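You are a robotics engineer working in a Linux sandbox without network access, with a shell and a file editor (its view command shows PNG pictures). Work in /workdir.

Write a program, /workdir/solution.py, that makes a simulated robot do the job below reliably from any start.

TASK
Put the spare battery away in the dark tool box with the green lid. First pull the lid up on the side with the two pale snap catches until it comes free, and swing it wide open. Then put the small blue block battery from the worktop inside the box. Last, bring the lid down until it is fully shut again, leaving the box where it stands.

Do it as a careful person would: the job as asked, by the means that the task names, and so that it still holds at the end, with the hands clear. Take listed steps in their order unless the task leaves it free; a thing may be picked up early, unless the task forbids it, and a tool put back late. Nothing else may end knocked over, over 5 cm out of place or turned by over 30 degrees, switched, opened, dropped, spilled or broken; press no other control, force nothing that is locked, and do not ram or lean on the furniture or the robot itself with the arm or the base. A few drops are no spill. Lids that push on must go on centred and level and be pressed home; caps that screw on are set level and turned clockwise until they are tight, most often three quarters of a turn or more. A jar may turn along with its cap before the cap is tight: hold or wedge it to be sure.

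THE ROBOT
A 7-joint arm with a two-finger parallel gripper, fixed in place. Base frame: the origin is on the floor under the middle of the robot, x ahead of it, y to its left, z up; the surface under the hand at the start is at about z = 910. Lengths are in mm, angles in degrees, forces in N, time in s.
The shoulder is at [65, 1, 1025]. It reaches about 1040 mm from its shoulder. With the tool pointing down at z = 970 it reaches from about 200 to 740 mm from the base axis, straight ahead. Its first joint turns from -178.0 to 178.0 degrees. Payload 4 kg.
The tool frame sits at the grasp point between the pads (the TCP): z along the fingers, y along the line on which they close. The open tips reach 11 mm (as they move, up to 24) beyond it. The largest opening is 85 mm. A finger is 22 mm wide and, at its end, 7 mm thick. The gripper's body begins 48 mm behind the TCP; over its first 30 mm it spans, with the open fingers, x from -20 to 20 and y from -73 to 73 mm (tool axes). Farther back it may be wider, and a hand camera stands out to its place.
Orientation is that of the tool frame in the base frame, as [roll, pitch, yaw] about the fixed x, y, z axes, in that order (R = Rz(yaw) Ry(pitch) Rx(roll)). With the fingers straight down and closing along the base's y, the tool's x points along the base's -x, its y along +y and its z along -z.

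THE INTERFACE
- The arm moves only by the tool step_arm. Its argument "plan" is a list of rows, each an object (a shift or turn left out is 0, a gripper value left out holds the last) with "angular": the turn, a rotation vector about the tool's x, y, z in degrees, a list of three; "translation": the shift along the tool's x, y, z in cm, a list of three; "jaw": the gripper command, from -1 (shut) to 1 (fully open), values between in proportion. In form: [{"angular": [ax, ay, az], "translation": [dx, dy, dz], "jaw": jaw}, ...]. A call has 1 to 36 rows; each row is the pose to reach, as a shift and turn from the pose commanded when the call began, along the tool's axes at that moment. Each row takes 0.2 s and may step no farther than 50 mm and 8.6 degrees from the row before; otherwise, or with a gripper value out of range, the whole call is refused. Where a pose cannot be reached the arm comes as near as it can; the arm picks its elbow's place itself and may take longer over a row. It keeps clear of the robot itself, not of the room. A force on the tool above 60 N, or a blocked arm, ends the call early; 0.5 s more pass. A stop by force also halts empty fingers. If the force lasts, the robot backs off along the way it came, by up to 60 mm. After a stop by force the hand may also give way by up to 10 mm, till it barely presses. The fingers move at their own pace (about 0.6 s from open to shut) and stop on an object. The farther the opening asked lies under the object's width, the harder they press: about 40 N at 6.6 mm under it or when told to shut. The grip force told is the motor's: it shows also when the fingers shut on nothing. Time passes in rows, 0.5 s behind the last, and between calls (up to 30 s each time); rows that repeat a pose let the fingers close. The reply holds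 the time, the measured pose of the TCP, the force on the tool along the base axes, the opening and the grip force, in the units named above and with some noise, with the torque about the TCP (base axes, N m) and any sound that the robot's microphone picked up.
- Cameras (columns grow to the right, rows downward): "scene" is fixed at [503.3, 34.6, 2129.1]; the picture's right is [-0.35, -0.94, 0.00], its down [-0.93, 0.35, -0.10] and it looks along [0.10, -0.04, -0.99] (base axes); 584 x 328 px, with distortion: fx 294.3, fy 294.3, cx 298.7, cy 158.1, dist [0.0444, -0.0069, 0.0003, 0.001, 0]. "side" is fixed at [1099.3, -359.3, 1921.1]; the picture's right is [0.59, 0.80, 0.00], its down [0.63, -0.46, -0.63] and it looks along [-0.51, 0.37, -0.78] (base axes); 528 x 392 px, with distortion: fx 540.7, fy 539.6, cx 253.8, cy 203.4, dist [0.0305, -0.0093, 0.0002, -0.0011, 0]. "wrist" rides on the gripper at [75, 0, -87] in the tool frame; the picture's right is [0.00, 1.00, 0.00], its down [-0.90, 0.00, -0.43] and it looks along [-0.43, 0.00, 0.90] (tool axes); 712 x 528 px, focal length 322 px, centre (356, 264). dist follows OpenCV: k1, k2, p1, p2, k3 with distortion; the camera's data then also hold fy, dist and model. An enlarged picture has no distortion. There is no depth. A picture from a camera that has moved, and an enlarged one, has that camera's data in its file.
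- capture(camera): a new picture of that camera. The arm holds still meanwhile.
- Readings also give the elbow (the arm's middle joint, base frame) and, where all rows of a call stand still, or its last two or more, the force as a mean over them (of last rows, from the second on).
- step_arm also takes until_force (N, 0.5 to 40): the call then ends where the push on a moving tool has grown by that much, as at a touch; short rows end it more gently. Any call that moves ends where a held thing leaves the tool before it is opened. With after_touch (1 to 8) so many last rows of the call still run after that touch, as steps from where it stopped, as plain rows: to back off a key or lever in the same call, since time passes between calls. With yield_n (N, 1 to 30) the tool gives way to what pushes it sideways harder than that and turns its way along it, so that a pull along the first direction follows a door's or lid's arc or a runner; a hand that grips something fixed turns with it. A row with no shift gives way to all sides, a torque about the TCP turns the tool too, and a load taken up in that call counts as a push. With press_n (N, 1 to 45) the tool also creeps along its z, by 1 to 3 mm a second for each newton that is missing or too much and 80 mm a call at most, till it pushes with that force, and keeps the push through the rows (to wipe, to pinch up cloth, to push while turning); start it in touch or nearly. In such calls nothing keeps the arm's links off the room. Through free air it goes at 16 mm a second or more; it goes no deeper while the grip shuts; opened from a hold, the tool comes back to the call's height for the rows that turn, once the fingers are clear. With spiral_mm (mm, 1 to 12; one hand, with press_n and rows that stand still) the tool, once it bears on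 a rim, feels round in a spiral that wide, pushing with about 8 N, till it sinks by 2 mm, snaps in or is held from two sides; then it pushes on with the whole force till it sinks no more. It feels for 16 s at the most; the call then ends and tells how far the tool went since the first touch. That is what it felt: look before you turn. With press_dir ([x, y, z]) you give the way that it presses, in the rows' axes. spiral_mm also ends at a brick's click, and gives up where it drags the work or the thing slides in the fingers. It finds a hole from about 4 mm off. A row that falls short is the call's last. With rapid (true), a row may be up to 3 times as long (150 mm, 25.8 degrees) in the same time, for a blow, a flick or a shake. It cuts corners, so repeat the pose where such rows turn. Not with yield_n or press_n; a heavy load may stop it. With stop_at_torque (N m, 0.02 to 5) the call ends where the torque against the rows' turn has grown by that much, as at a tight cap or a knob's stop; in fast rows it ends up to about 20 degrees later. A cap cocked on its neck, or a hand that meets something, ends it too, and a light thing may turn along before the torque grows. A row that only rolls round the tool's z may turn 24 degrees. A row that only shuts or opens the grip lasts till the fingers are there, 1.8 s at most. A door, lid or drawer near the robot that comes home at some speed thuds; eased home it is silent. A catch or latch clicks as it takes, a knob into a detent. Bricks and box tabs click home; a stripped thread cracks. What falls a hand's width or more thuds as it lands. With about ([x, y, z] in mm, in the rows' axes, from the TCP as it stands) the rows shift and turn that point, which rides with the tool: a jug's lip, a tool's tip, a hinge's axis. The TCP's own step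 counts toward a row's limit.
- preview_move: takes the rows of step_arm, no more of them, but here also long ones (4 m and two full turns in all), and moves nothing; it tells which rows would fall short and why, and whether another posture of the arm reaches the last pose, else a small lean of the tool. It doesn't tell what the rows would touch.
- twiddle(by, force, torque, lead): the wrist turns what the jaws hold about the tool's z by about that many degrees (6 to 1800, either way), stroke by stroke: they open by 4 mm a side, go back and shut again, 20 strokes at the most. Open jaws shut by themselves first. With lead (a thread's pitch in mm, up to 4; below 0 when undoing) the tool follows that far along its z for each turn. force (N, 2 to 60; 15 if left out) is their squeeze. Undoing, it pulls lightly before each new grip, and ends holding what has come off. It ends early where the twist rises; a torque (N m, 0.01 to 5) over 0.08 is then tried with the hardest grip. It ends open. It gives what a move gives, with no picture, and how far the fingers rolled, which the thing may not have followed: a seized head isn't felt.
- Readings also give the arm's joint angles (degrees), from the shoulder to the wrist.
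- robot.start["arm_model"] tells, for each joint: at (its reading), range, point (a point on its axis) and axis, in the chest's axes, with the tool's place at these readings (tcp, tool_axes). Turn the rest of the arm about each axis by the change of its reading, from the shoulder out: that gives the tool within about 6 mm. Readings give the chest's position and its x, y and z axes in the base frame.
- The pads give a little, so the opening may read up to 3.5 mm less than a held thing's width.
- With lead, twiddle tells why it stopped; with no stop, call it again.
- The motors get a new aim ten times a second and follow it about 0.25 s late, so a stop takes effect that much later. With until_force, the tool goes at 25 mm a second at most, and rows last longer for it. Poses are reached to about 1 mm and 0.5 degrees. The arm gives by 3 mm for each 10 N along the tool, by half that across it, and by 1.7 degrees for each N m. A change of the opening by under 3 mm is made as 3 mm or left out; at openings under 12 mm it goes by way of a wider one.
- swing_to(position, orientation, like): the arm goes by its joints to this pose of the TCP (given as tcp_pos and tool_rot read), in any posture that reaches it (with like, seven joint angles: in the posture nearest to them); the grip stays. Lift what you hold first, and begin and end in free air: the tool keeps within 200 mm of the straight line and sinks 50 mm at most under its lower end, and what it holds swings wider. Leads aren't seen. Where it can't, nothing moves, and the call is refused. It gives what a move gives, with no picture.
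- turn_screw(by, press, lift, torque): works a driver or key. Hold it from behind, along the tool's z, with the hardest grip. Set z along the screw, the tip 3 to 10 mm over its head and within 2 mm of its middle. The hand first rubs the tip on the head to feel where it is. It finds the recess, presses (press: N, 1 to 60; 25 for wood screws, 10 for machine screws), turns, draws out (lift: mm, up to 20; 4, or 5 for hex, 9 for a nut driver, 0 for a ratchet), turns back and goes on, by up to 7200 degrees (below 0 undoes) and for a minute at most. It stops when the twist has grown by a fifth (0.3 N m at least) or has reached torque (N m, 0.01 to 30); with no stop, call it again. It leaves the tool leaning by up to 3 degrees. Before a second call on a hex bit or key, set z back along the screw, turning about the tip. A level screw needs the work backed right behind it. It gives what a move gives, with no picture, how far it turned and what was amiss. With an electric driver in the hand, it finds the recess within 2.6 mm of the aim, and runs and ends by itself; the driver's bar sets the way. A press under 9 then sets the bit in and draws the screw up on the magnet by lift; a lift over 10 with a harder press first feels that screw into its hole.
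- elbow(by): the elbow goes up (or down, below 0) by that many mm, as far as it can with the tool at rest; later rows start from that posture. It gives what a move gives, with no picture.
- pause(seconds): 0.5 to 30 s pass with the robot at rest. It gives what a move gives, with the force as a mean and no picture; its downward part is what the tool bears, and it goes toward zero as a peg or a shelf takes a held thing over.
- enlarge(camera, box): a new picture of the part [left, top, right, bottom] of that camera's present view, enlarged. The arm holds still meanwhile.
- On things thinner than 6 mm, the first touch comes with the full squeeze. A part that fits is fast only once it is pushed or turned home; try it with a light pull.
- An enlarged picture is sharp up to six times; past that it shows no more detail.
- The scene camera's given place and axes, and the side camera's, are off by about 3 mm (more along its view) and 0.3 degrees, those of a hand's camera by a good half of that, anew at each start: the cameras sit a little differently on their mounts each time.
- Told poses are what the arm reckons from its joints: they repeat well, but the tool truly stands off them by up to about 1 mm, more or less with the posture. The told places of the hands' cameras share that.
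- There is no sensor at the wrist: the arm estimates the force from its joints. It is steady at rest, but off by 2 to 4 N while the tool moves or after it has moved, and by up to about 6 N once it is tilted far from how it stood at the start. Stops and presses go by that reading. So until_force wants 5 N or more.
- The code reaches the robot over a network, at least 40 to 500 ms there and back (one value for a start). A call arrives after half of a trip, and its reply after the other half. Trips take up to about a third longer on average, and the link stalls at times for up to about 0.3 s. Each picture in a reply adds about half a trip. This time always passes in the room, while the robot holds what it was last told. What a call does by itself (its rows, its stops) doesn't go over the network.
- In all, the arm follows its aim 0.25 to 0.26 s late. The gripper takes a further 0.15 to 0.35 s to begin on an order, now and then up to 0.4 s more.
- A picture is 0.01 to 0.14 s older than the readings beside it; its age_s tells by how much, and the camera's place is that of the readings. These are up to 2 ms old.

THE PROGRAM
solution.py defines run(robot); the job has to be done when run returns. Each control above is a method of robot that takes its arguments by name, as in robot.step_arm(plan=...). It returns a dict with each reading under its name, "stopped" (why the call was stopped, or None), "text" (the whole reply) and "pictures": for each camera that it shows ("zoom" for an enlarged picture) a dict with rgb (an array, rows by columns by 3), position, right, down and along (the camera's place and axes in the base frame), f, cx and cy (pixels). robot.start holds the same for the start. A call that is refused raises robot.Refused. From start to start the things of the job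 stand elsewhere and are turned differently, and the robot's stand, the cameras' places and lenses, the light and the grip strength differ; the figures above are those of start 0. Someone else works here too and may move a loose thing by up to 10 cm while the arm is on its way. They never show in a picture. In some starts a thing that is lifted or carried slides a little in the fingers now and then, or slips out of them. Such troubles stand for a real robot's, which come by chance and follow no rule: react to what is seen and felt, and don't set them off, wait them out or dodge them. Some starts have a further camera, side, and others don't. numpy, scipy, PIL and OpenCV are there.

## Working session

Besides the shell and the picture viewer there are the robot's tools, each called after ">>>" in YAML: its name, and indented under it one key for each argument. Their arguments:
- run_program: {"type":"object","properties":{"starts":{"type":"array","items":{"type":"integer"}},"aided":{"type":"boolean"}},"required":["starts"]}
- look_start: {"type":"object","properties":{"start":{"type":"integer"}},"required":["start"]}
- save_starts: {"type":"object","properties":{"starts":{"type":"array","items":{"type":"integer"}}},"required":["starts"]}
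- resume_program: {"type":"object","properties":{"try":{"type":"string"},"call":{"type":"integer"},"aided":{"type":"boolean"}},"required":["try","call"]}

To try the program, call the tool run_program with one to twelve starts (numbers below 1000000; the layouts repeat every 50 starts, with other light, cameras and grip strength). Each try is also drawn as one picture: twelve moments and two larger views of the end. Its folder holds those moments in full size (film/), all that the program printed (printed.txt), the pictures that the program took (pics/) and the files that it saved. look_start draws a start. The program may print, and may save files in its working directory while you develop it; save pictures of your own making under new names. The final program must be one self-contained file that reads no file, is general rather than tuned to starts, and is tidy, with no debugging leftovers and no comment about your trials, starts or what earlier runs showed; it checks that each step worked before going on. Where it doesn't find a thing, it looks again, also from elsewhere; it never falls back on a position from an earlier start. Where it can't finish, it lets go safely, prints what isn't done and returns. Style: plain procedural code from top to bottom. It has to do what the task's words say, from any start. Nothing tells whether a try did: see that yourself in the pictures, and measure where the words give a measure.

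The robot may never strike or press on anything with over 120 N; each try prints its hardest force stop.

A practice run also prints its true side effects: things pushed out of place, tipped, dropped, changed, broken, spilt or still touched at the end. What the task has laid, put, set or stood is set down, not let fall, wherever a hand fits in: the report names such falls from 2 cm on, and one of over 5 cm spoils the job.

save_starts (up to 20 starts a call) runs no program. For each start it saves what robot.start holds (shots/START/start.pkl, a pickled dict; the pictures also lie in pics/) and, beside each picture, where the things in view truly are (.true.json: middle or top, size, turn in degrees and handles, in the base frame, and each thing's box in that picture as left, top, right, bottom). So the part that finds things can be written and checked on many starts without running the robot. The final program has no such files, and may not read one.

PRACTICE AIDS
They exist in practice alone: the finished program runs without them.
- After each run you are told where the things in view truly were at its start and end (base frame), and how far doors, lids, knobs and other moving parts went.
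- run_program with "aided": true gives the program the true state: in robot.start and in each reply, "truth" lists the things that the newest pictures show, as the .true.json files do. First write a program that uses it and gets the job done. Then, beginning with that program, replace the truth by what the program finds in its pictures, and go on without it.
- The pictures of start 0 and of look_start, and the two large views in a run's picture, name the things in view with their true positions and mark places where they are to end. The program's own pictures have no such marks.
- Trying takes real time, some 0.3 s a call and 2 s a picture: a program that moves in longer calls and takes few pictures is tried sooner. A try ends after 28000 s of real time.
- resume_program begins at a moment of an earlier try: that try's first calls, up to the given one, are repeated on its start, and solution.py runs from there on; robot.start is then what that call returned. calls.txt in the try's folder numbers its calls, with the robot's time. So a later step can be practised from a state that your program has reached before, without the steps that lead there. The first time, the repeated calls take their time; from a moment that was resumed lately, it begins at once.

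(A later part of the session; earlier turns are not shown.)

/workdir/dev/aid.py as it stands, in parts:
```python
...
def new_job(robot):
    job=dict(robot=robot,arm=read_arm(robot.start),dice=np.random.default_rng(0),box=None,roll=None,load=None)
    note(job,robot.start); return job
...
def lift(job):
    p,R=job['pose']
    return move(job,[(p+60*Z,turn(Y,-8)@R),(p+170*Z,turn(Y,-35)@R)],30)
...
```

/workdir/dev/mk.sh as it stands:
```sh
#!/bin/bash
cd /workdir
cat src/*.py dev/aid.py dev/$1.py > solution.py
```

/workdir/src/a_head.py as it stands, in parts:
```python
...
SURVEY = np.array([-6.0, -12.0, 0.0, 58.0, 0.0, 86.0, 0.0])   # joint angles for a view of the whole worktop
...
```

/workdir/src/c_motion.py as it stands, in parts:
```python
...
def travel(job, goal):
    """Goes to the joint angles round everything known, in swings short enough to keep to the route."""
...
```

>>> run_program:
  starts: [0,1,2,3,4,5,6,7,8,9,10,11]
  aided: true

```text
start 0: the program ran to its end; ended at 45 s after 27 calls; force stops 0; side effects: none; picture: runs/014_start0/film.png
truly, at the start (base frame, mm): tool box lid middle [784.0, -91.0, 1077.0], turned to -0.0 degrees (shut 0.0, open 105.0); new battery middle [487.0, 197.0, 918.0], turned 100.0 degrees; tool box middle [784.0, -90.0, 971.0], turned -13.0 degrees; roasting trivet middle [695.0, 200.0, 922.0], turned -90.0 degrees
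truly, at the end (base frame, mm): tool box lid middle [784.0, -91.0, 1077.0], turned to -0.0 degrees (shut 0.0, open 105.0); new battery middle [487.0, 197.0, 918.0], turned 100.0 degrees; tool box middle [784.0, -90.0, 971.0], turned -13.0 degrees; roasting trivet middle [695.0, 200.0, 922.0], turned -90.0 degrees; wire trivet middle [670.0, 450.0, 921.0], turned -90.0 degrees
truly, parts that move: tool box lid turns from 0 (shut) to 105 (open) degrees: -0 at the start, -0 to -0 on the way, -0 at the end
lift True
travel True
[ 426.6  -37.2 1447.6] [ -4.8 -11.8   0.6  57.7   0.5  86.2  -0.5]

start 1: the program ran to its end; ended at 44 s after 30 calls; force stops 0; side effects: none; picture: runs/014_start1/film.png
truly, at the start (base frame, mm): tool box lid middle [780.0, -87.0, 1077.0], turned to -0.0 degrees (shut 0.0, open 105.0); new battery middle [477.0, 250.0, 918.0], turned -133.0 degrees; tool box middle [780.0, -86.0, 971.0], turned 16.0 degrees
truly, at the end (base frame, mm): tool box lid middle [780.0, -87.0, 1077.0], turned to -0.0 degrees (shut 0.0, open 105.0); new battery middle [477.0, 250.0, 918.0], turned -133.0 degrees; tool box middle [780.0, -86.0, 971.0], turned 16.0 degrees; roasting trivet middle [795.0, 200.0, 922.0], turned -90.0 degrees; cutlery drawer middle [665.0, 279.0, 800.0], slid to 0.0 (shut 0.0, open 430.0); wire trivet middle [770.0, 450.0, 921.0], turned -90.0 degrees
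truly, parts that move: tool box lid turns from 0 (shut) to 105 (open) degrees: -0 at the start, -0 to -0 on the way, -0 at the end; cutlery drawer slides from 0 (shut) to 430 (open) mm: 0 at the start, 0 to 0 on the way, 0 at the end
lift True
travel True
[ 426.8  -37.3 1447.6] [ -5.5 -11.9   0.5  57.8   0.   86.1   0.2]

start 2: the program ran to its end; ended at 52 s after 29 calls; force stops 0; side effects: none; picture: runs/014_start2/film.png
truly, at the start (base frame, mm): tool box lid middle [680.0, -107.0, 1077.0], turned to -0.0 degrees (shut 0.0, open 105.0); new battery middle [571.0, 108.0, 918.0], turned 63.0 degrees; tool box middle [680.0, -106.0, 971.0], turned 5.0 degrees; utensil drawer middle [565.0, -246.0, 800.0], slid to 0.0 (shut 0.0, open 430.0)
truly, at the end (base frame, mm): tool box lid middle [680.0, -107.0, 1077.0], turned to -0.0 degrees (shut 0.0, open 105.0); new battery middle [571.0, 108.0, 918.0], turned 63.0 degrees; tool box middle [680.0, -106.0, 971.0], turned 5.0 degrees; roasting trivet middle [695.0, 250.0, 922.0], turned -90.0 degrees
truly, parts that move: tool box lid turns from 0 (shut) to 105 (open) degrees: -0 at the start, -0 to -0 on the way, -0 at the end; utensil drawer slides from 0 (shut) to 430 (open) mm: 0 at the start, 0 to 0 on the way, 0 at the end
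lift True
travel True
[ 426.8  -37.3 1447.6] [ -5.2 -11.9   0.6  57.7   0.1  86.4  -0.2]

start 3: the program ran to its end; ended at 48 s after 33 calls; force stops 0; side effects: none; picture: runs/014_start3/film.png
truly, at the start (base frame, mm): tool box lid middle [586.0, -69.0, 1077.0], turned to -0.0 degrees (shut 0.0, open 105.0); new battery middle [547.0, 258.0, 918.0], turned 148.0 degrees; tool box middle [585.0, -70.0, 971.0], turned 135.0 degrees
truly, at the end (base frame, mm): tool box lid middle [586.0, -69.0, 1077.0], turned to -0.0 degrees (shut 0.0, open 105.0); new battery middle [547.0, 258.0, 918.0], turned 148.0 degrees; tool box middle [585.0, -70.0, 971.0], turned 135.0 degrees; roasting trivet middle [795.0, 250.0, 922.0], turned -90.0 degrees; cutlery drawer middle [665.0, 329.0, 800.0], slid to 0.0 (shut 0.0, open 430.0); wire trivet middle [770.0, 500.0, 921.0], turned -90.0 degrees
truly, parts that move: tool box lid turns from 0 (shut) to 105 (open) degrees: -0 at the start, -0 to -0 on the way, -0 at the end; cutlery drawer slides from 0 (shut) to 430 (open) mm: 0 at the start, 0 to 0 on the way, 0 at the end
lift True
travel True
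[ 426.9  -37.2 1447.6] [ -6.1 -12.1   0.1  58.2  -0.2  85.8   0. ]

start 4: the program ran to its end; ended at 50 s after 31 calls; force stops 0; side effects: none; picture: runs/014_start4/film.png
truly, at the start (base frame, mm): tool box lid middle [499.0, -240.0, 1077.0], turned to -0.0 degrees (shut 0.0, open 105.0); new battery middle [431.0, 21.0, 918.0], turned 143.0 degrees; tool box middle [500.0, -240.0, 971.0], turned -100.0 degrees
truly, at the end (base frame, mm): tool box lid middle [499.0, -240.0, 1077.0], turned to -0.0 degrees (shut 0.0, open 105.0); new battery middle [431.0, 21.0, 918.0], turned 143.0 degrees; tool box middle [500.0, -240.0, 971.0], turned -100.0 degrees; roasting trivet middle [745.0, 200.0, 922.0], turned -90.0 degrees
truly, parts that move: tool box lid turns from 0 (shut) to 105 (open) degrees: -0 at the start, -0 to -0 on the way, -0 at the end; cutlery drawer slides from 0 (shut) to 430 (open) mm: 0 at the start, 0 to 0 on the way, 0 at the end
lift True
travel True
[ 426.6  -37.4 1447.7] [ -6.1 -11.9  -0.3  57.9   0.2  86.1  -0.1]

start 5: the program ran to its end; ended at 49 s after 30 calls; force stops 0; side effects: none; picture: runs/014_start5/film.png
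truly, at the start (base frame, mm): tool box lid middle [751.0, -144.0, 1077.0], turned to -0.0 degrees (shut 0.0, open 105.0); new battery middle [456.0, 178.0, 918.0], turned 175.0 degrees; tool box middle [751.0, -143.0, 971.0], turned -27.0 degrees
truly, at the end (base frame, mm): tool box lid middle [751.0, -144.0, 1077.0], turned to -0.0 degrees (shut 0.0, open 105.0); new battery middle [456.0, 178.0, 918.0], turned 175.0 degrees; tool box middle [751.0, -143.0, 971.0], turned -27.0 degrees; roasting trivet middle [745.0, 200.0, 922.0], turned -90.0 degrees; wire trivet middle [720.0, 450.0, 921.0], turned -90.0 degrees
truly, parts that move: tool box lid turns from 0 (shut) to 105 (open) degrees: -0 at the start, -0 to -0 on the way, -0 at the end
lift True
travel True
[ 426.8  -37.2 1447.6] [ -5.2 -11.8   0.5  57.7   0.2  86.3  -0.3]

start 6: the program ran to its end; ended at 41 s after 26 calls; force stops 0; side effects: none; picture: runs/014_start6/film.png
truly, at the start (base frame, mm): tool box lid middle [796.0, -157.0, 1077.0], turned to -0.0 degrees (shut 0.0, open 105.0); new battery middle [528.0, -120.0, 918.0], turned 27.0 degrees; tool box middle [796.0, -158.0, 971.0], turned 152.0 degrees; roasting trivet middle [745.0, 150.0, 922.0], turned -90.0 degrees; utensil drawer middle [615.0, -346.0, 800.0], slid to 0.0 (shut 0.0, open 430.0)
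truly, at the end (base frame, mm): tool box lid middle [796.0, -157.0, 1077.0], turned to -0.0 degrees (shut 0.0, open 105.0); new battery middle [528.0, -120.0, 918.0], turned 27.0 degrees; tool box middle [796.0, -158.0, 971.0], turned 152.0 degrees; utensil drawer middle [615.0, -346.0, 800.0], slid to 0.0 (shut 0.0, open 430.0); kitchen roll middle [730.0, -510.0, 1042.0], turned -90.0 degrees; kitchen roll holder middle [730.0, -510.0, 1075.0], turned -90.0 degrees; roasting trivet middle [745.0, 150.0, 922.0], turned -90.0 degrees
truly, parts that move: tool box lid turns from 0 (shut) to 105 (open) degrees: -0 at the start, -0 to -0 on the way, -0 at the end; utensil drawer slides from 0 (shut) to 430 (open) mm: 0 at the start, 0 to 0 on the way, 0 at the end; front side wall socket switch turns from 0 (shut) to 16 (open) degrees: 16 at the start, 16 to 16 on the way, 16 at the end; back side wall socket switch turns from 0 (shut) to 16 (open) degrees: 16 at the start, 16 to 16 on the way, 16 at the end
lift True
travel True
[ 426.6  -37.3 1447.6] [ -4.7 -11.9   0.6  57.8   0.7  86.2  -0.7]

start 7: the program ran to its end; ended at 45 s after 36 calls; force stops 0; side effects: none; picture: runs/014_start7/film.png
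truly, at the start (base frame, mm): tool box lid middle [824.0, -145.0, 1077.0], turned to -0.0 degrees (shut 0.0, open 105.0); new battery middle [450.0, -15.0, 918.0], turned -69.0 degrees; tool box middle [824.0, -146.0, 971.0], turned -167.0 degrees
truly, at the end (base frame, mm): tool box lid middle [824.0, -145.0, 1077.0], turned to -0.0 degrees (shut 0.0, open 105.0); new battery middle [450.0, -15.0, 918.0], turned -69.0 degrees; tool box middle [824.0, -146.0, 971.0], turned -167.0 degrees; roasting trivet middle [745.0, 200.0, 922.0], turned -90.0 degrees; cutlery drawer middle [615.0, 279.0, 800.0], slid to 0.0 (shut 0.0, open 430.0)
truly, parts that move: tool box lid turns from 0 (shut) to 105 (open) degrees: -0 at the start, -0 to -0 on the way, -0 at the end; cutlery drawer slides from 0 (shut) to 430 (open) mm: 0 at the start, 0 to 0 on the way, 0 at the end
lift True
travel False
[ 170.1 -326.4 1261.5] [-86.6 -15.1   3.5  89.6 -21.7  78.9 -74.8]

start 8: the program ran to its end; ended at 50 s after 32 calls; force stops 0; side effects: none; picture: runs/014_start8/film.png
truly, at the start (base frame, mm): tool box lid middle [659.0, -226.0, 1077.0], turned to -0.0 degrees (shut 0.0, open 105.0); new battery middle [631.0, 35.0, 918.0], turned -57.0 degrees; tool box middle [659.0, -225.0, 971.0], turned -12.0 degrees; roasting trivet middle [795.0, 200.0, 922.0], turned -90.0 degrees; cutlery drawer middle [665.0, 279.0, 800.0], slid to 0.0 (shut 0.0, open 430.0)
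truly, at the end (base frame, mm): tool box lid middle [659.0, -226.0, 1077.0], turned to -0.0 degrees (shut 0.0, open 105.0); new battery middle [631.0, 35.0, 918.0], turned -57.0 degrees; tool box middle [659.0, -225.0, 971.0], turned -12.0 degrees; roasting trivet middle [795.0, 200.0, 922.0], turned -90.0 degrees
truly, parts that move: tool box lid turns from 0 (shut) to 105 (open) degrees: -0 at the start, -0 to -0 on the way, -0 at the end; cutlery drawer slides from 0 (shut) to 430 (open) mm: 0 at the start, 0 to 0 on the way, 0 at the end; utensil drawer slides from 0 (shut) to 430 (open) mm: 0 at the start, 0 to 0 on the way, 0 at the end
lift True
travel True
[ 426.7  -37.2 1447.6] [ -6.2 -12.   -0.3  57.9   0.2  86.1  -0.1]

start 9: the program ran to its end; ended at 39 s after 23 calls; force stops 0; side effects: none; picture: runs/014_start9/film.png
truly, at the start (base frame, mm): tool box lid middle [668.0, -154.0, 1077.0], turned to -0.0 degrees (shut 0.0, open 105.0); new battery middle [443.0, 176.0, 918.0], turned -54.0 degrees; tool box middle [668.0, -155.0, 971.0], turned -154.0 degrees
truly, at the end (base frame, mm): tool box lid middle [668.0, -154.0, 1077.0], turned to -0.0 degrees (shut 0.0, open 105.0); new battery middle [443.0, 176.0, 918.0], turned -54.0 degrees; tool box middle [668.0, -155.0, 971.0], turned -154.0 degrees; roasting trivet middle [695.0, 200.0, 922.0], turned -90.0 degrees; wire trivet middle [670.0, 450.0, 921.0], turned -90.0 degrees
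truly, parts that move: tool box lid turns from 0 (shut) to 105 (open) degrees: -0 at the start, -0 to -0 on the way, -0 at the end
lift True
travel True
[ 427.   -37.2 1447.7] [ -3.3 -11.9   1.2  57.7   1.3  86.4  -1.1]

start 10: the program ran to its end; ended at 41 s after 25 calls; force stops 0; side effects: none; picture: runs/014_start10/film.png
truly, at the start (base frame, mm): tool box lid middle [490.0, -167.0, 1077.0], turned to -0.0 degrees (shut 0.0, open 105.0); new battery middle [413.0, 267.0, 918.0], turned 6.0 degrees; tool box middle [491.0, -167.0, 971.0], turned -85.0 degrees; utensil drawer middle [615.0, -296.0, 800.0], slid to 0.0 (shut 0.0, open 430.0); roasting trivet middle [745.0, 200.0, 922.0], turned -90.0 degrees
truly, at the end (base frame, mm): tool box lid middle [490.0, -167.0, 1077.0], turned to -0.0 degrees (shut 0.0, open 105.0); new battery middle [413.0, 267.0, 918.0], turned 6.0 degrees; tool box middle [491.0, -167.0, 971.0], turned -85.0 degrees; cutlery drawer middle [615.0, 279.0, 800.0], slid to 0.0 (shut 0.0, open 430.0); roasting trivet middle [745.0, 200.0, 922.0], turned -90.0 degrees; wire trivet middle [720.0, 450.0, 921.0], turned -90.0 degrees
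truly, parts that move: tool box lid turns from 0 (shut) to 105 (open) degrees: -0 at the start, -0 to -0 on the way, -0 at the end; utensil drawer slides from 0 (shut) to 430 (open) mm: 0 at the start, 0 to 0 on the way, 0 at the end; cutlery drawer slides from 0 (shut) to 430 (open) mm: 0 at the start, 0 to 0 on the way, 0 at the end
lift True
travel True
[ 426.8  -37.1 1447.7] [ -4.5 -12.2   0.9  58.3   0.6  85.7  -0.5]

start 11: the program ran to its end; ended at 58 s after 34 calls; force stops 0; side effects: none; picture: runs/014_start11/film.png
truly, at the start (base frame, mm): tool box lid middle [752.0, -149.0, 1077.0], turned to -0.0 degrees (shut 0.0, open 105.0); new battery middle [488.0, 170.0, 918.0], turned -20.0 degrees; tool box middle [752.0, -150.0, 971.0], turned 164.0 degrees
truly, at the end (base frame, mm): tool box lid middle [752.0, -149.0, 1077.0], turned to -0.0 degrees (shut 0.0, open 105.0); new battery middle [488.0, 170.0, 918.0], turned -20.0 degrees; tool box middle [752.0, -150.0, 971.0], turned 164.0 degrees; roasting trivet middle [745.0, 250.0, 922.0], turned -90.0 degrees; cutlery drawer middle [615.0, 329.0, 800.0], slid to 0.0 (shut 0.0, open 430.0)
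truly, parts that move: tool box lid turns from 0 (shut) to 105 (open) degrees: -0 at the start, -0 to -0 on the way, -0 at the end; cutlery drawer slides from 0 (shut) to 430 (open) mm: 0 at the start, 0 to 0 on the way, 0 at the end
lift True
travel True
[ 426.7  -37.2 1447.6] [ -5.3 -12.2   0.2  58.3   0.5  85.8  -0.1]
```

```bash
cd /workdir && cut -c1-330 runs/014_start7/calls.txt | head -30; python3 -c "
import pickle; s=pickle.load(open('shots/7/start.pkl','rb')); print(s['joint angles'],s['tcp_pos'],s['tool_rot'],s['elbow'])"
```

```text
1 2.2 s step_arm
2 4.9 s swing_to
3 6.5 s swing_to
4 8.2 s swing_to
5 9.6 s swing_to
6 10.9 s swing_to
7 12.3 s swing_to
8 14.3 s swing_to
9 16.3 s swing_to
10 18.4 s swing_to
11 20.5 s pause
12 20.7 s capture
13 21.1 s capture
14 23.3 s swing_to
15 25.0 s swing_to
16 26.9 s swing_to
17 28.6 s swing_to
18 30.3 s swing_to
19 32.1 s swing_to
20 33.3 s pause
21 33.5 s capture
22 33.8 s capture
23 35.8 s swing_to
24 37.5 s swing_to
25 38.8 s pause
26 39.0 s capture
27 39.3 s capture
28 41.2 s swing_to
29 42.9 s swing_to
30 44.1 s pause
[-127.6, -35.7, -64.8, 89.9, -33.1, 104.5, -121.5] [370.2, -53.6, 1129.3] [-180.0, 0.1, -180.0] [205.1, 204.1, 1363.1]
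```

>>> run_program:
  starts: [12,13,14,15,16,17,18,19,20,21,22,23]
  aided: true

```text
start 12: the program ran to its end; ended at 39 s after 34 calls; force stops 0; side effects: none; picture: runs/015_start12/film.png
truly, at the start (base frame, mm): tool box lid middle [529.0, -41.0, 1077.0], turned to -0.0 degrees (shut 0.0, open 105.0); new battery middle [537.0, 124.0, 918.0], turned -152.0 degrees; tool box middle [529.0, -40.0, 971.0], turned 5.0 degrees
truly, at the end (base frame, mm): tool box lid middle [529.0, -41.0, 1077.0], turned to -0.0 degrees (shut 0.0, open 105.0); new battery middle [537.0, 124.0, 918.0], turned -152.0 degrees; tool box middle [529.0, -40.0, 971.0], turned 5.0 degrees; roasting trivet middle [745.0, 250.0, 922.0], turned -90.0 degrees; cutlery drawer middle [615.0, 329.0, 800.0], slid to 0.0 (shut 0.0, open 430.0); wire trivet middle [720.0, 500.0, 921.0], turned -90.0 degrees
truly, parts that move: tool box lid turns from 0 (shut) to 105 (open) degrees: -0 at the start, -0 to -0 on the way, -0 at the end; cutlery drawer slides from 0 (shut) to 430 (open) mm: 0 at the start, 0 to 0 on the way, 0 at the end
lift True
travel True
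[ 426.7  -37.1 1447.4] [ -5.6 -11.8  -0.1  57.6   0.6  86.5  -0.6]

start 13: the program ran to its end; ended at 40 s after 25 calls; force stops 0; side effects: none; picture: runs/015_start13/film.png
truly, at the start (base frame, mm): tool box lid middle [707.0, -199.0, 1077.0], turned to -0.0 degrees (shut 0.0, open 105.0); new battery middle [571.0, -29.0, 918.0], turned -51.0 degrees; tool box middle [707.0, -200.0, 971.0], turned -176.0 degrees; roasting trivet middle [745.0, 150.0, 922.0], turned -90.0 degrees; utensil drawer middle [615.0, -346.0, 800.0], slid to 0.0 (shut 0.0, open 430.0)
truly, at the end (base frame, mm): tool box lid middle [707.0, -199.0, 1077.0], turned to -0.0 degrees (shut 0.0, open 105.0); new battery middle [571.0, -29.0, 918.0], turned -51.0 degrees; tool box middle [707.0, -200.0, 971.0], turned -176.0 degrees; roasting trivet middle [745.0, 150.0, 922.0], turned -90.0 degrees; cutlery drawer middle [615.0, 229.0, 800.0], slid to 0.0 (shut 0.0, open 430.0)
truly, parts that move: tool box lid turns from 0 (shut) to 105 (open) degrees: -0 at the start, -0 to -0 on the way, -0 at the end; utensil drawer slides from 0 (shut) to 430 (open) mm: 0 at the start, 0 to 0 on the way, 0 at the end; cutlery drawer slides from 0 (shut) to 430 (open) mm: 0 at the start, 0 to 0 on the way, 0 at the end
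lift True
travel True
[ 426.8  -37.2 1447.6] [ -5.7 -12.1   0.   58.2   0.3  85.8  -0.3]

start 14: the program ran to its end; ended at 41 s after 26 calls; force stops 0; side effects: none; picture: runs/015_start14/film.png
truly, at the start (base frame, mm): tool box lid middle [548.0, -118.0, 1077.0], turned to -0.0 degrees (shut 0.0, open 105.0); new battery middle [402.0, 248.0, 918.0], turned -158.0 degrees; tool box middle [548.0, -117.0, 971.0], turned 8.0 degrees; roasting trivet middle [695.0, 200.0, 922.0], turned -90.0 degrees
truly, at the end (base frame, mm): tool box lid middle [548.0, -118.0, 1077.0], turned to -0.0 degrees (shut 0.0, open 105.0); new battery middle [402.0, 248.0, 918.0], turned -158.0 degrees; tool box middle [548.0, -117.0, 971.0], turned 8.0 degrees; cutlery drawer middle [565.0, 279.0, 800.0], slid to 0.0 (shut 0.0, open 430.0); roasting trivet middle [695.0, 200.0, 922.0], turned -90.0 degrees; wire trivet middle [670.0, 450.0, 921.0], turned -90.0 degrees
truly, parts that move: tool box lid turns from 0 (shut) to 105 (open) degrees: -0 at the start, -0 to -0 on the way, -0 at the end; cutlery drawer slides from 0 (shut) to 430 (open) mm: 0 at the start, 0 to 0 on the way, 0 at the end
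lift True
travel True
[ 426.6  -37.4 1447.7] [ -4.8 -12.    0.8  57.9   0.3  86.1  -0.3]

start 15: the program ran to its end; ended at 41 s after 29 calls; force stops 0; side effects: none; picture: runs/015_start15/film.png
truly, at the start (base frame, mm): tool box lid middle [862.0, -152.0, 1077.0], turned to -0.0 degrees (shut 0.0, open 105.0); new battery middle [579.0, 165.0, 918.0], turned 138.0 degrees; tool box middle [862.0, -151.0, 971.0], turned -1.0 degrees
truly, at the end (base frame, mm): tool box lid middle [862.0, -152.0, 1077.0], turned to -0.0 degrees (shut 0.0, open 105.0); new battery middle [579.0, 165.0, 918.0], turned 138.0 degrees; tool box middle [862.0, -151.0, 971.0], turned -1.0 degrees; roasting trivet middle [795.0, 200.0, 922.0], turned -90.0 degrees; wire trivet middle [770.0, 450.0, 921.0], turned -90.0 degrees
truly, parts that move: tool box lid turns from 0 (shut) to 105 (open) degrees: -0 at the start, -0 to -0 on the way, -0 at the end
lift True
travel True
[ 426.7  -37.1 1447.6] [ -5.3 -12.1   0.3  58.1   0.4  85.9  -0.2]

start 16: the program ran to its end; ended at 52 s after 37 calls; force stops 0; side effects: none; picture: runs/015_start16/film.png
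truly, at the start (base frame, mm): tool box lid middle [757.0, -94.0, 1077.0], turned to -0.0 degrees (shut 0.0, open 105.0); new battery middle [453.0, 286.0, 918.0], turned -130.0 degrees; tool box middle [757.0, -95.0, 971.0], turned 156.0 degrees; utensil drawer middle [565.0, -246.0, 800.0], slid to 0.0 (shut 0.0, open 430.0)
truly, at the end (base frame, mm): tool box lid middle [757.0, -94.0, 1077.0], turned to -0.0 degrees (shut 0.0, open 105.0); new battery middle [453.0, 286.0, 918.0], turned -130.0 degrees; tool box middle [757.0, -95.0, 971.0], turned 156.0 degrees; roasting trivet middle [695.0, 250.0, 922.0], turned -90.0 degrees; wire trivet middle [670.0, 500.0, 921.0], turned -90.0 degrees
truly, parts that move: tool box lid turns from 0 (shut) to 105 (open) degrees: -0 at the start, -0 to -0 on the way, -0 at the end; utensil drawer slides from 0 (shut) to 430 (open) mm: 0 at the start, 0 to 0 on the way, 0 at the end; microwave time dial turns from 0 (shut) to 300 (open) degrees: 0 at the start, 0 to 0 on the way, 0 at the end; front side wall socket switch turns from 0 (shut) to 16 (open) degrees: 16 at the start, 16 to 16 on the way, 16 at the end; microwave stop button slides from 0 (shut) to 2 (open) mm: -0 at the start, -0 to -0 on the way, -0 at the end; back side wall socket switch turns from 0 (shut) to 16 (open) degrees: 16 at the start, 16 to 16 on the way, 16 at the end; microwave start button slides from 0 (shut) to 2 (open) mm: -0 at the start, -0 to -0 on the way, -0 at the end; microwave door turns from 0 (shut) to 95 (open) degrees: 0 at the start, 0 to 0 on the way, 0 at the end
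lift True
travel True
[ 426.8  -37.1 1447.6] [ -5.8 -12.    0.1  57.9   0.1  86.1  -0.3]

start 17: the program ran to its end; ended at 38 s after 28 calls; force stops 0; side effects: none; picture: runs/015_start17/film.png
truly, at the start (base frame, mm): tool box lid middle [740.0, -113.0, 1077.0], turned to -0.0 degrees (shut 0.0, open 105.0); new battery middle [451.0, 400.0, 918.0], turned 9.0 degrees; tool box middle [741.0, -114.0, 971.0], turned -150.0 degrees
truly, at the end (base frame, mm): tool box lid middle [740.0, -113.0, 1077.0], turned to -0.0 degrees (shut 0.0, open 105.0); new battery middle [451.0, 400.0, 918.0], turned 9.0 degrees; tool box middle [741.0, -114.0, 971.0], turned -150.0 degrees; cutlery drawer middle [615.0, 329.0, 800.0], slid to 0.0 (shut 0.0, open 430.0); roasting trivet middle [745.0, 250.0, 922.0], turned -90.0 degrees; wire trivet middle [720.0, 500.0, 921.0], turned -90.0 degrees
truly, parts that move: tool box lid turns from 0 (shut) to 105 (open) degrees: -0 at the start, -0 to -0 on the way, -0 at the end; cutlery drawer slides from 0 (shut) to 430 (open) mm: 0 at the start, 0 to 0 on the way, 0 at the end
lift True
travel True
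[ 426.8  -37.3 1447.6] [ -3.5 -12.2   1.4  58.2   1.   85.8  -0.5]

start 18: the program ran to its end; ended at 31 s after 23 calls; force stops 0; side effects: none; picture: runs/015_start18/film.png
truly, at the start (base frame, mm): tool box lid middle [824.0, -172.0, 1077.0], turned to -0.0 degrees (shut 0.0, open 105.0); new battery middle [605.0, 12.0, 918.0], turned -95.0 degrees; tool box middle [824.0, -171.0, 971.0], turned 12.0 degrees; roasting trivet middle [745.0, 200.0, 922.0], turned -90.0 degrees
truly, at the end (base frame, mm): tool box lid middle [824.0, -172.0, 1077.0], turned to -0.0 degrees (shut 0.0, open 105.0); new battery middle [605.0, 12.0, 918.0], turned -95.0 degrees; tool box middle [824.0, -171.0, 971.0], turned 12.0 degrees; roasting trivet middle [745.0, 200.0, 922.0], turned -90.0 degrees
truly, parts that move: tool box lid turns from 0 (shut) to 105 (open) degrees: -0 at the start, -0 to -0 on the way, -0 at the end
lift True
travel True
[ 426.4  -37.4 1447.5] [ -4.2 -12.    0.8  58.    1.   86.   -0.8]

start 19: the program ran to its end; ended at 43 s after 26 calls; force stops 0; side effects: none; picture: runs/015_start19/film.png
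truly, at the start (base frame, mm): tool box lid middle [642.0, 22.0, 1077.0], turned to -0.0 degrees (shut 0.0, open 105.0); new battery middle [445.0, 217.0, 918.0], turned -93.0 degrees; tool box middle [642.0, 23.0, 971.0], turned -1.0 degrees; roasting trivet middle [695.0, 250.0, 922.0], turned -90.0 degrees
truly, at the end (base frame, mm): tool box lid middle [642.0, 22.0, 1077.0], turned to -0.0 degrees (shut 0.0, open 105.0); new battery middle [445.0, 217.0, 918.0], turned -93.0 degrees; tool box middle [642.0, 23.0, 971.0], turned -1.0 degrees; roasting trivet middle [695.0, 250.0, 922.0], turned -90.0 degrees; cutlery drawer middle [565.0, 329.0, 800.0], slid to 0.0 (shut 0.0, open 430.0); wire trivet middle [670.0, 500.0, 921.0], turned -90.0 degrees
truly, parts that move: tool box lid turns from 0 (shut) to 105 (open) degrees: -0 at the start, -0 to -0 on the way, -0 at the end; cutlery drawer slides from 0 (shut) to 430 (open) mm: 0 at the start, 0 to 0 on the way, 0 at the end
lift True
travel True
[ 427.1  -37.  1447.8] [ -7.9 -11.9  -0.8  57.8  -1.1  86.1   0.6]

start 20: the program ran to its end; ended at 45 s after 25 calls; force stops 0; side effects: none; picture: runs/015_start20/film.png
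truly, at the start (base frame, mm): tool box lid middle [683.0, -123.0, 1077.0], turned to -0.0 degrees (shut 0.0, open 105.0); new battery middle [408.0, 166.0, 918.0], turned -18.0 degrees; tool box middle [682.0, -122.0, 971.0], turned 31.0 degrees
truly, at the end (base frame, mm): tool box lid middle [683.0, -123.0, 1077.0], turned to -0.0 degrees (shut 0.0, open 105.0); new battery middle [408.0, 166.0, 918.0], turned -18.0 degrees; tool box middle [682.0, -122.0, 971.0], turned 31.0 degrees; roasting trivet middle [745.0, 200.0, 922.0], turned -90.0 degrees; wire trivet middle [720.0, 450.0, 921.0], turned -90.0 degrees
truly, parts that move: tool box lid turns from 0 (shut) to 105 (open) degrees: -0 at the start, -0 to -0 on the way, -0 at the end
lift True
travel True
[ 426.8  -37.3 1447.5] [ -4.5 -12.    0.8  58.    0.7  86.   -0.4]

start 21: the program ran to its end; ended at 49 s after 35 calls; force stops 0; side effects: none; picture: runs/015_start21/film.png
truly, at the start (base frame, mm): tool box lid middle [788.0, -60.0, 1077.0], turned to -0.0 degrees (shut 0.0, open 105.0); new battery middle [396.0, 264.0, 918.0], turned 176.0 degrees; tool box middle [788.0, -61.0, 971.0], turned 165.0 degrees
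truly, at the end (base frame, mm): tool box lid middle [788.0, -60.0, 1077.0], turned to -0.0 degrees (shut 0.0, open 105.0); new battery middle [396.0, 264.0, 918.0], turned 176.0 degrees; tool box middle [788.0, -61.0, 971.0], turned 165.0 degrees; roasting trivet middle [745.0, 200.0, 922.0], turned -90.0 degrees; wire trivet middle [720.0, 450.0, 921.0], turned -90.0 degrees
truly, parts that move: tool box lid turns from 0 (shut) to 105 (open) degrees: -0 at the start, -0 to -0 on the way, -0 at the end
lift True
travel True
[ 426.7  -36.9 1447.7] [ -6.  -12.    0.2  57.8  -0.3  86.2   0.3]

start 22: the program ran to its end; ended at 41 s after 22 calls; force stops 0; side effects: none; picture: runs/015_start22/film.png
truly, at the start (base frame, mm): tool box lid middle [725.0, -209.0, 1077.0], turned to -0.0 degrees (shut 0.0, open 105.0); new battery middle [545.0, 27.0, 918.0], turned -126.0 degrees; tool box middle [725.0, -208.0, 971.0], turned 17.0 degrees; kitchen roll middle [730.0, -460.0, 1042.0], turned -90.0 degrees; roasting trivet middle [745.0, 200.0, 922.0], turned -90.0 degrees
truly, at the end (base frame, mm): tool box lid middle [725.0, -209.0, 1077.0], turned to -0.0 degrees (shut 0.0, open 105.0); new battery middle [545.0, 27.0, 918.0], turned -126.0 degrees; tool box middle [725.0, -208.0, 971.0], turned 17.0 degrees; roasting trivet middle [745.0, 200.0, 922.0], turned -90.0 degrees; wire trivet middle [720.0, 450.0, 921.0], turned -90.0 degrees
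truly, parts that move: tool box lid turns from 0 (shut) to 105 (open) degrees: -0 at the start, -0 to -0 on the way, -0 at the end
lift True
travel True
[ 426.7  -37.3 1447.8] [ -5.  -12.2   0.8  58.4   0.1  85.6  -0.1]

start 23: the program ran to its end; ended at 52 s after 38 calls; force stops 0; side effects: none; picture: runs/015_start23/film.png
truly, at the start (base frame, mm): tool box lid middle [811.0, -93.0, 1077.0], turned to -0.0 degrees (shut 0.0, open 105.0); new battery middle [465.0, 436.0, 918.0], turned 179.0 degrees; tool box middle [811.0, -94.0, 971.0], turned -175.0 degrees
truly, at the end (base frame, mm): tool box lid middle [811.0, -93.0, 1077.0], turned to -0.0 degrees (shut 0.0, open 105.0); new battery middle [465.0, 436.0, 918.0], turned 179.0 degrees; tool box middle [811.0, -94.0, 971.0], turned -175.0 degrees; wire trivet middle [770.0, 500.0, 921.0], turned -90.0 degrees; roasting trivet middle [795.0, 250.0, 922.0], turned -90.0 degrees
truly, parts that move: tool box lid turns from 0 (shut) to 105 (open) degrees: -0 at the start, -0 to -0 on the way, -0 at the end; utensil drawer slides from 0 (shut) to 430 (open) mm: 0 at the start, 0 to 0 on the way, 0 at the end; cutlery drawer slides from 0 (shut) to 430 (open) mm: 0 at the start, 0 to 0 on the way, 0 at the end
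lift True
travel True
[ 426.8  -37.1 1447.7] [ -6.1 -11.9  -0.   57.8  -0.1  86.2   0.1]
```

>>> run_program:
  starts: [24,25,26,27,28,29]
  aided: true

```text
start 24: the program ran to its end; ended at 39 s after 28 calls; force stops 0; side effects: none; picture: runs/016_start24/film.png
truly, at the start (base frame, mm): tool box lid middle [604.0, -222.0, 1077.0], turned to -0.0 degrees (shut 0.0, open 105.0); new battery middle [643.0, -18.0, 918.0], turned 95.0 degrees; tool box middle [604.0, -221.0, 971.0], turned -15.0 degrees; roasting trivet middle [745.0, 150.0, 922.0], turned -90.0 degrees; wire trivet middle [720.0, 400.0, 921.0], turned -90.0 degrees
truly, at the end (base frame, mm): tool box lid middle [604.0, -222.0, 1077.0], turned to -0.0 degrees (shut 0.0, open 105.0); new battery middle [643.0, -18.0, 918.0], turned 95.0 degrees; tool box middle [604.0, -221.0, 971.0], turned -15.0 degrees; roasting trivet middle [745.0, 150.0, 922.0], turned -90.0 degrees
truly, parts that move: tool box lid turns from 0 (shut) to 105 (open) degrees: -0 at the start, -0 to -0 on the way, -0 at the end; cutlery drawer slides from 0 (shut) to 430 (open) mm: 0 at the start, 0 to 0 on the way, 0 at the end; utensil drawer slides from 0 (shut) to 430 (open) mm: 0 at the start, 0 to 0 on the way, 0 at the end
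lift True
travel True
[ 426.7  -37.2 1447.8] [ -6.3 -11.9  -0.   57.9  -0.2  86.1   0. ]

start 25: the program ran to its end; ended at 54 s after 30 calls; force stops 0; side effects: none; picture: runs/016_start25/film.png
truly, at the start (base frame, mm): tool box lid middle [766.0, -161.0, 1077.0], turned to -0.0 degrees (shut 0.0, open 105.0); new battery middle [699.0, 10.0, 918.0], turned 155.0 degrees; tool box middle [766.0, -160.0, 971.0], turned -5.0 degrees; utensil drawer middle [665.0, -296.0, 800.0], slid to 0.0 (shut 0.0, open 430.0)
truly, at the end (base frame, mm): tool box lid middle [766.0, -161.0, 1077.0], turned to -0.0 degrees (shut 0.0, open 105.0); new battery middle [699.0, 10.0, 918.0], turned 155.0 degrees; tool box middle [766.0, -160.0, 971.0], turned -5.0 degrees; roasting trivet middle [795.0, 200.0, 922.0], turned -90.0 degrees; wire trivet middle [770.0, 450.0, 921.0], turned -90.0 degrees
truly, parts that move: tool box lid turns from 0 (shut) to 105 (open) degrees: -0 at the start, -0 to -0 on the way, -0 at the end; utensil drawer slides from 0 (shut) to 430 (open) mm: 0 at the start, 0 to 0 on the way, 0 at the end; front side wall socket switch turns from 0 (shut) to 16 (open) degrees: 16 at the start, 16 to 16 on the way, 16 at the end
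lift True
travel True
[ 426.8  -36.9 1447.7] [ -4.3 -12.2   0.9  58.4   0.7  85.7  -0.6]

start 26: the program ran to its end; ended at 45 s after 29 calls; force stops 0; side effects: none; picture: runs/016_start26/film.png
truly, at the start (base frame, mm): tool box lid middle [667.0, -149.0, 1077.0], turned to -0.0 degrees (shut 0.0, open 105.0); new battery middle [455.0, 303.0, 918.0], turned -35.0 degrees; tool box middle [667.0, -150.0, 971.0], turned 165.0 degrees; utensil drawer middle [565.0, -246.0, 800.0], slid to 0.0 (shut 0.0, open 430.0)
truly, at the end (base frame, mm): tool box lid middle [667.0, -149.0, 1077.0], turned to -0.0 degrees (shut 0.0, open 105.0); new battery middle [455.0, 303.0, 918.0], turned -35.0 degrees; tool box middle [667.0, -150.0, 971.0], turned 165.0 degrees; roasting trivet middle [695.0, 250.0, 922.0], turned -90.0 degrees; wire trivet middle [670.0, 500.0, 921.0], turned -90.0 degrees
truly, parts that move: tool box lid turns from 0 (shut) to 105 (open) degrees: -0 at the start, -0 to -0 on the way, -0 at the end; utensil drawer slides from 0 (shut) to 430 (open) mm: 0 at the start, 0 to 0 on the way, 0 at the end; front side wall socket switch turns from 0 (shut) to 16 (open) degrees: 16 at the start, 16 to 16 on the way, 16 at the end
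lift True
travel True
[ 426.8  -37.1 1447.7] [ -4.5 -11.9   0.8  57.7   0.6  86.4  -0.4]

start 27: the program ran to its end; ended at 41 s after 30 calls; force stops 0; side effects: none; picture: runs/016_start27/film.png
truly, at the start (base frame, mm): tool box lid middle [772.0, -106.0, 1077.0], turned to -0.0 degrees (shut 0.0, open 105.0); new battery middle [549.0, 42.0, 918.0], turned 163.0 degrees; tool box middle [772.0, -107.0, 971.0], turned 180.0 degrees
truly, at the end (base frame, mm): tool box lid middle [772.0, -106.0, 1077.0], turned to -0.0 degrees (shut 0.0, open 105.0); new battery middle [549.0, 42.0, 918.0], turned 163.0 degrees; tool box middle [772.0, -107.0, 971.0], turned 180.0 degrees; roasting trivet middle [795.0, 150.0, 922.0], turned -90.0 degrees; cutlery drawer middle [665.0, 229.0, 800.0], slid to 0.0 (shut 0.0, open 430.0)
truly, parts that move: tool box lid turns from 0 (shut) to 105 (open) degrees: -0 at the start, -0 to -0 on the way, -0 at the end; cutlery drawer slides from 0 (shut) to 430 (open) mm: 0 at the start, 0 to 0 on the way, 0 at the end
lift True
travel True
[ 426.8  -37.2 1447.6] [ -4.9 -12.1   0.4  58.2   0.7  85.8  -0.5]

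start 28: the program ran to its end; ended at 47 s after 31 calls; force stops 0; side effects: none; picture: runs/016_start28/film.png
truly, at the start (base frame, mm): tool box lid middle [557.0, -176.0, 1077.0], turned to -0.0 degrees (shut 0.0, open 105.0); new battery middle [367.0, 254.0, 918.0], turned 175.0 degrees; tool box middle [557.0, -175.0, 971.0], turned 10.0 degrees; roasting trivet middle [695.0, 200.0, 922.0], turned -90.0 degrees; kitchen roll middle [680.0, -460.0, 1042.0], turned -90.0 degrees
truly, at the end (base frame, mm): tool box lid middle [557.0, -176.0, 1077.0], turned to -0.0 degrees (shut 0.0, open 105.0); new battery middle [367.0, 254.0, 918.0], turned 175.0 degrees; tool box middle [557.0, -175.0, 971.0], turned 10.0 degrees; cutlery drawer middle [565.0, 279.0, 800.0], slid to 0.0 (shut 0.0, open 430.0); roasting trivet middle [695.0, 200.0, 922.0], turned -90.0 degrees; wire trivet middle [670.0, 450.0, 921.0], turned -90.0 degrees
truly, parts that move: tool box lid turns from 0 (shut) to 105 (open) degrees: -0 at the start, -0 to -0 on the way, -0 at the end; cutlery drawer slides from 0 (shut) to 430 (open) mm: 0 at the start, 0 to 0 on the way, 0 at the end
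lift True
travel True
[ 427.   -37.1 1447.5] [ -4.9 -11.9   0.5  57.8   0.6  86.2  -0.3]

start 29: the program ran to its end; ended at 43 s after 23 calls; force stops 0; side effects: none; picture: runs/016_start29/film.png
truly, at the start (base frame, mm): tool box lid middle [599.0, -174.0, 1077.0], turned to -0.0 degrees (shut 0.0, open 105.0); new battery middle [475.0, 215.0, 918.0], turned 151.0 degrees; tool box middle [599.0, -173.0, 971.0], turned 23.0 degrees; roasting trivet middle [745.0, 200.0, 922.0], turned -90.0 degrees
truly, at the end (base frame, mm): tool box lid middle [599.0, -174.0, 1077.0], turned to -0.0 degrees (shut 0.0, open 105.0); new battery middle [475.0, 215.0, 918.0], turned 151.0 degrees; tool box middle [599.0, -173.0, 971.0], turned 23.0 degrees; roasting trivet middle [745.0, 200.0, 922.0], turned -90.0 degrees; wire trivet middle [720.0, 450.0, 921.0], turned -90.0 degrees
truly, parts that move: tool box lid turns from 0 (shut) to 105 (open) degrees: -0 at the start, -0 to -0 on the way, -0 at the end
lift True
travel True
[ 426.6  -37.3 1447.6] [ -3.9 -12.1   1.1  58.3   0.9  85.8  -0.5]
```

```bash
cd /workdir && cat > dev/g2.py <<'EOF'
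_swing=swing
def swing(job,joints):
    ok=_swing(job,joints); print(ok,joints,np.array(job['reply']['joint angles']),job['reply']['stopped'],job['reply']['tcp_pos'],job['reply']['text'][:100].replace('\n',' ')); return ok
def run(robot):
    job=new_job(robot)
    print('lift',lift(job),job['joints'])
    print('travel',travel(job,SURVEY))
EOF
bash dev/mk.sh g2
```

```text
(no output)
```

>>> run_program:
  starts: [7]
  aided: true

```text
start 7: the program ran to its end; ended at 23 s after 16 calls; force stops 0; side effects: none; picture: runs/017_start7/film.png
truly, at the start (base frame, mm): tool box lid middle [824.0, -145.0, 1077.0], turned to -0.0 degrees (shut 0.0, open 105.0); new battery middle [450.0, -15.0, 918.0], turned -69.0 degrees; tool box middle [824.0, -146.0, 971.0], turned -167.0 degrees
truly, at the end (base frame, mm): tool box lid middle [824.0, -145.0, 1077.0], turned to -0.0 degrees (shut 0.0, open 105.0); new battery middle [450.0, -15.0, 918.0], turned -69.0 degrees; tool box middle [824.0, -146.0, 971.0], turned -167.0 degrees
truly, parts that move: tool box lid turns from 0 (shut) to 105 (open) degrees: -0 at the start, -0 to -0 on the way, -0 at the end
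9.4   -1.4  116.7  -41.5   81.3 -150.4] [-123.5  -39.4   -1.   117.   -41.    80.  -151.7] None [154.4, -228.7, 1201.8] time_s: 10.9 tcp_pos: [154.4, -228.7, 1201.8] tool_rot: [150.5, 36.8, 76.6] wrist_force: [-0.2, -0.5
True [-128.8  -30.9    6.6  123.8  -33.2   84.8 -141.3] [-126.7  -31.1    7.4  124.   -32.8   83.8 -142.3] None [98.1, -197.1, 1120.9] time_s: 12.2 tcp_pos: [98.1, -197.1, 1120.9] tool_rot: [150.6, 22.9, 75.8] wrist_force: [0.3, -0.4, 
True [-113.9  -25.7    6.1  112.5  -29.2   82.7 -119.5] [-112.   -25.8    6.9  112.4  -28.5   82.2 -120.4] None [94.5, -233.8, 1163.0] time_s: 14.2 tcp_pos: [94.5, -233.8, 1163.0] tool_rot: [172.0, 32.4, 117.7] wrist_force: [0.7, 2.3, 
True [-99.1 -20.5   5.6 101.1 -25.2  80.7 -97.6] [-97.8 -20.4   6.1 101.  -24.6  80.6 -98.3] None [117.6, -281.8, 1209.9] time_s: 16.3 tcp_pos: [117.6, -281.8, 1209.9] tool_rot: [-164.3, 28.9, 161.8] wrist_force: [0.3, 1.5
True [-84.2 -15.3   5.1  89.8 -21.1  78.6 -75.8] [-86.6 -15.2   3.5  89.9 -21.8  78.6 -75.2] None [170.9, -326.6, 1260.3] time_s: 18.3 tcp_pos: [170.9, -326.6, 1260.3] tool_rot: [-147.9, 14.4, -160.3] wrist_force: [1.3, 1.
False [-69.3 -10.1   4.5  78.4 -17.1  76.5 -54. ] [-86.6 -15.2   3.5  89.9 -21.8  78.6 -75.2] None [170.9, -326.6, 1260.3] time_s: 18.3 tcp_pos: [170.9, -326.6, 1260.3] tool_rot: [-147.9, 14.4, -160.3] wrist_force: [1.3, 1.
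False [-73.7 -11.8   7.2  87.6 -20.8  69.6 -67. ] [-86.6 -15.2   3.5  89.9 -21.8  78.6 -75.2] None [170.9, -326.6, 1260.3] time_s: 18.3 tcp_pos: [170.9, -326.6, 1260.3] tool_rot: [-147.9, 14.4, -160.3] wrist_force: [1.3, 1.
True [-102.7  -12.1   -3.7   82.8   -8.2   81.4  -58.6] [-98.9 -12.   -1.1  82.7  -7.1  81.4 -59.7] None [51.7, -355.1, 1268.9] time_s: 20.5 tcp_pos: [51.7, -355.1, 1268.9] tool_rot: [-152.3, -7.9, -158.7] wrist_force: [0.2, 1.4
True [-78.5 -12.1  -2.8  76.6  -6.1  82.5 -43.9] [-76.2 -12.2  -1.2  76.6  -5.5  82.4 -44.3] None [184.9, -342.5, 1313.6] time_s: 22.4 tcp_pos: [184.9, -342.5, 1313.6] tool_rot: [-152.1, -19.4, -123.3] wrist_force: [-0.2, 
False [-54.4 -12.1  -1.9  70.4  -4.1  83.7 -29.3] [-76.2 -12.2  -1.2  76.6  -5.5  82.4 -44.3] None [184.9, -342.5, 1313.6] time_s: 22.4 tcp_pos: [184.9, -342.5, 1313.6] tool_rot: [-152.1, -19.4, -123.3] wrist_force: [-0.2, 
False [-52.8 -12.1  -0.8  70.4  -3.7  83.6 -29.6] [-76.2 -12.2  -1.2  76.6  -5.5  82.4 -44.3] None [184.9, -342.5, 1313.6] time_s: 22.4 tcp_pos: [184.9, -342.5, 1313.6] tool_rot: [-152.1, -19.4, -123.3] wrist_force: [-0.2, 
travel False
```

```bash
cd /workdir && cat > dev/g2.py <<'EOF'
_swing=swing
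class W:
    def __init__(s,r): s.r=r; s.Refused=r.Refused; s.start=r.start
    def __getattr__(s,k):
        f=getattr(s.r,k)
        def g(**kw):
            try: return f(**kw)
            except s.Refused as e: print('REFUSED',k,np.round(kw.get('position',0)),np.round(kw.get('orientation',0)),e); raise
        return g
def swing(job,joints):
    ok=_swing(job,joints); print(ok,joints,job['reply']['tcp_pos']); return ok
def run(robot):
    job=new_job(W(robot))
    print('lift',lift(job),job['joints'])
    print('travel',travel(job,SURVEY))
EOF
bash dev/mk.sh g2
```

```text
(no output)
```

>>> run_program:
  starts: [7]
  aided: true

```text
start 7: the program ran to its end; ended at 19 s after 14 calls; force stops 0; side effects: none; picture: runs/018_start7/film.png
truly, at the start (base frame, mm): tool box lid middle [824.0, -145.0, 1077.0], turned to -0.0 degrees (shut 0.0, open 105.0); new battery middle [450.0, -15.0, 918.0], turned -69.0 degrees; tool box middle [824.0, -146.0, 971.0], turned -167.0 degrees
truly, at the end (base frame, mm): tool box lid middle [824.0, -145.0, 1077.0], turned to -0.0 degrees (shut 0.0, open 105.0); new battery middle [450.0, -15.0, 918.0], turned -69.0 degrees; tool box middle [824.0, -146.0, 971.0], turned -167.0 degrees
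truly, parts that move: tool box lid turns from 0 (shut) to 105 (open) degrees: -0 at the start, -0 to -0 on the way, -0 at the end
lift True [ -99.3  -27.9  -26.5   84.2  -47.1  103.2 -124.2]
True [-105.9  -37.4  -23.5   90.3  -50.7   93.6 -139. ] [384.4, -90.8, 1305.3]
True [-112.4  -47.   -20.5   96.3  -54.3   83.9 -153.7] [383.1, -129.0, 1318.9]
True [-119.   -56.5  -17.5  102.4  -57.9   74.3 -168.5] [368.0, -161.7, 1340.2]
True [-122.2  -48.    -9.5  109.5  -49.6   77.7 -159.3] [248.3, -219.8, 1282.0]
True [-125.5  -39.5   -1.5  116.7  -41.3   81.2 -150.2] [153.2, -228.7, 1201.7]
True [-128.7  -31.     6.5  123.8  -33.    84.6 -141.1] [96.5, -196.6, 1120.2]
True [-113.9  -25.8    6.   112.4  -29.    82.6 -119.3] [93.5, -234.2, 1162.8]
True [-99.  -20.6   5.5 101.1 -25.   80.5 -97.5] [117.2, -282.3, 1210.3]
True [-84.2 -15.4   5.   89.7 -20.9  78.5 -75.7] [170.3, -326.6, 1261.6]
REFUSED swing_to [ 252. -354. 1316.] [-141.   -6. -129.] it found no way there; nothing moved
False [-69.3 -10.2   4.5  78.4 -16.9  76.5 -53.9] [170.3, -326.6, 1261.6]
REFUSED swing_to [ 263. -292. 1304.] [-144.   -4. -125.] it found no way there; nothing moved
False [-66.1 -14.3   2.8  81.6 -16.1  80.8 -56.5] [170.3, -326.6, 1261.6]
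REFUSED swing_to [ 263. -292. 1304.] [-144.   -4. -125.] it found no way there; nothing moved
False [-66.1 -14.3   2.8  81.6 -16.1  80.8 -56.5] [170.3, -326.6, 1261.6]
REFUSED swing_to [ 263. -292. 1304.] [-144.   -4. -125.] it found no way there; nothing moved
False [-66.1 -14.3   2.8  81.6 -16.1  80.8 -56.5] [170.3, -326.6, 1261.6]
travel False
```

```bash
cd /workdir && cat runs/018_start7/printed.txt
```

```text
lift True [ -99.3  -27.9  -26.5   84.2  -47.1  103.2 -124.2]
True [-105.9  -37.4  -23.5   90.3  -50.7   93.6 -139. ] [384.4, -90.8, 1305.3]
True [-112.4  -47.   -20.5   96.3  -54.3   83.9 -153.7] [383.1, -129.0, 1318.9]
True [-119.   -56.5  -17.5  102.4  -57.9   74.3 -168.5] [368.0, -161.7, 1340.2]
True [-122.2  -48.    -9.5  109.5  -49.6   77.7 -159.3] [248.3, -219.8, 1282.0]
True [-125.5  -39.5   -1.5  116.7  -41.3   81.2 -150.2] [153.2, -228.7, 1201.7]
True [-128.7  -31.     6.5  123.8  -33.    84.6 -141.1] [96.5, -196.6, 1120.2]
True [-113.9  -25.8    6.   112.4  -29.    82.6 -119.3] [93.5, -234.2, 1162.8]
True [-99.  -20.6   5.5 101.1 -25.   80.5 -97.5] [117.2, -282.3, 1210.3]
True [-84.2 -15.4   5.   89.7 -20.9  78.5 -75.7] [170.3, -326.6, 1261.6]
REFUSED swing_to [ 252. -354. 1316.] [-141.   -6. -129.] it found no way there; nothing moved
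False [-69.3 -10.2   4.5  78.4 -16.9  76.5 -53.9] [170.3, -326.6, 1261.6]
REFUSED swing_to [ 263. -292. 1304.] [-144.   -4. -125.] it found no way there; nothing moved
False [-66.1 -14.3   2.8  81.6 -16.1  80.8 -56.5] [170.3, -326.6, 1261.6]
REFUSED swing_to [ 263. -292. 1304.] [-144.   -4. -125.] it found no way there; nothing moved
False [-66.1 -14.3   2.8  81.6 -16.1  80.8 -56.5] [170.3, -326.6, 1261.6]
REFUSED swing_to [ 263. -292. 1304.] [-144.   -4. -125.] it found no way there; nothing moved
False [-66.1 -14.3   2.8  81.6 -16.1  80.8 -56.5] [170.3, -326.6, 1261.6]
travel False
```

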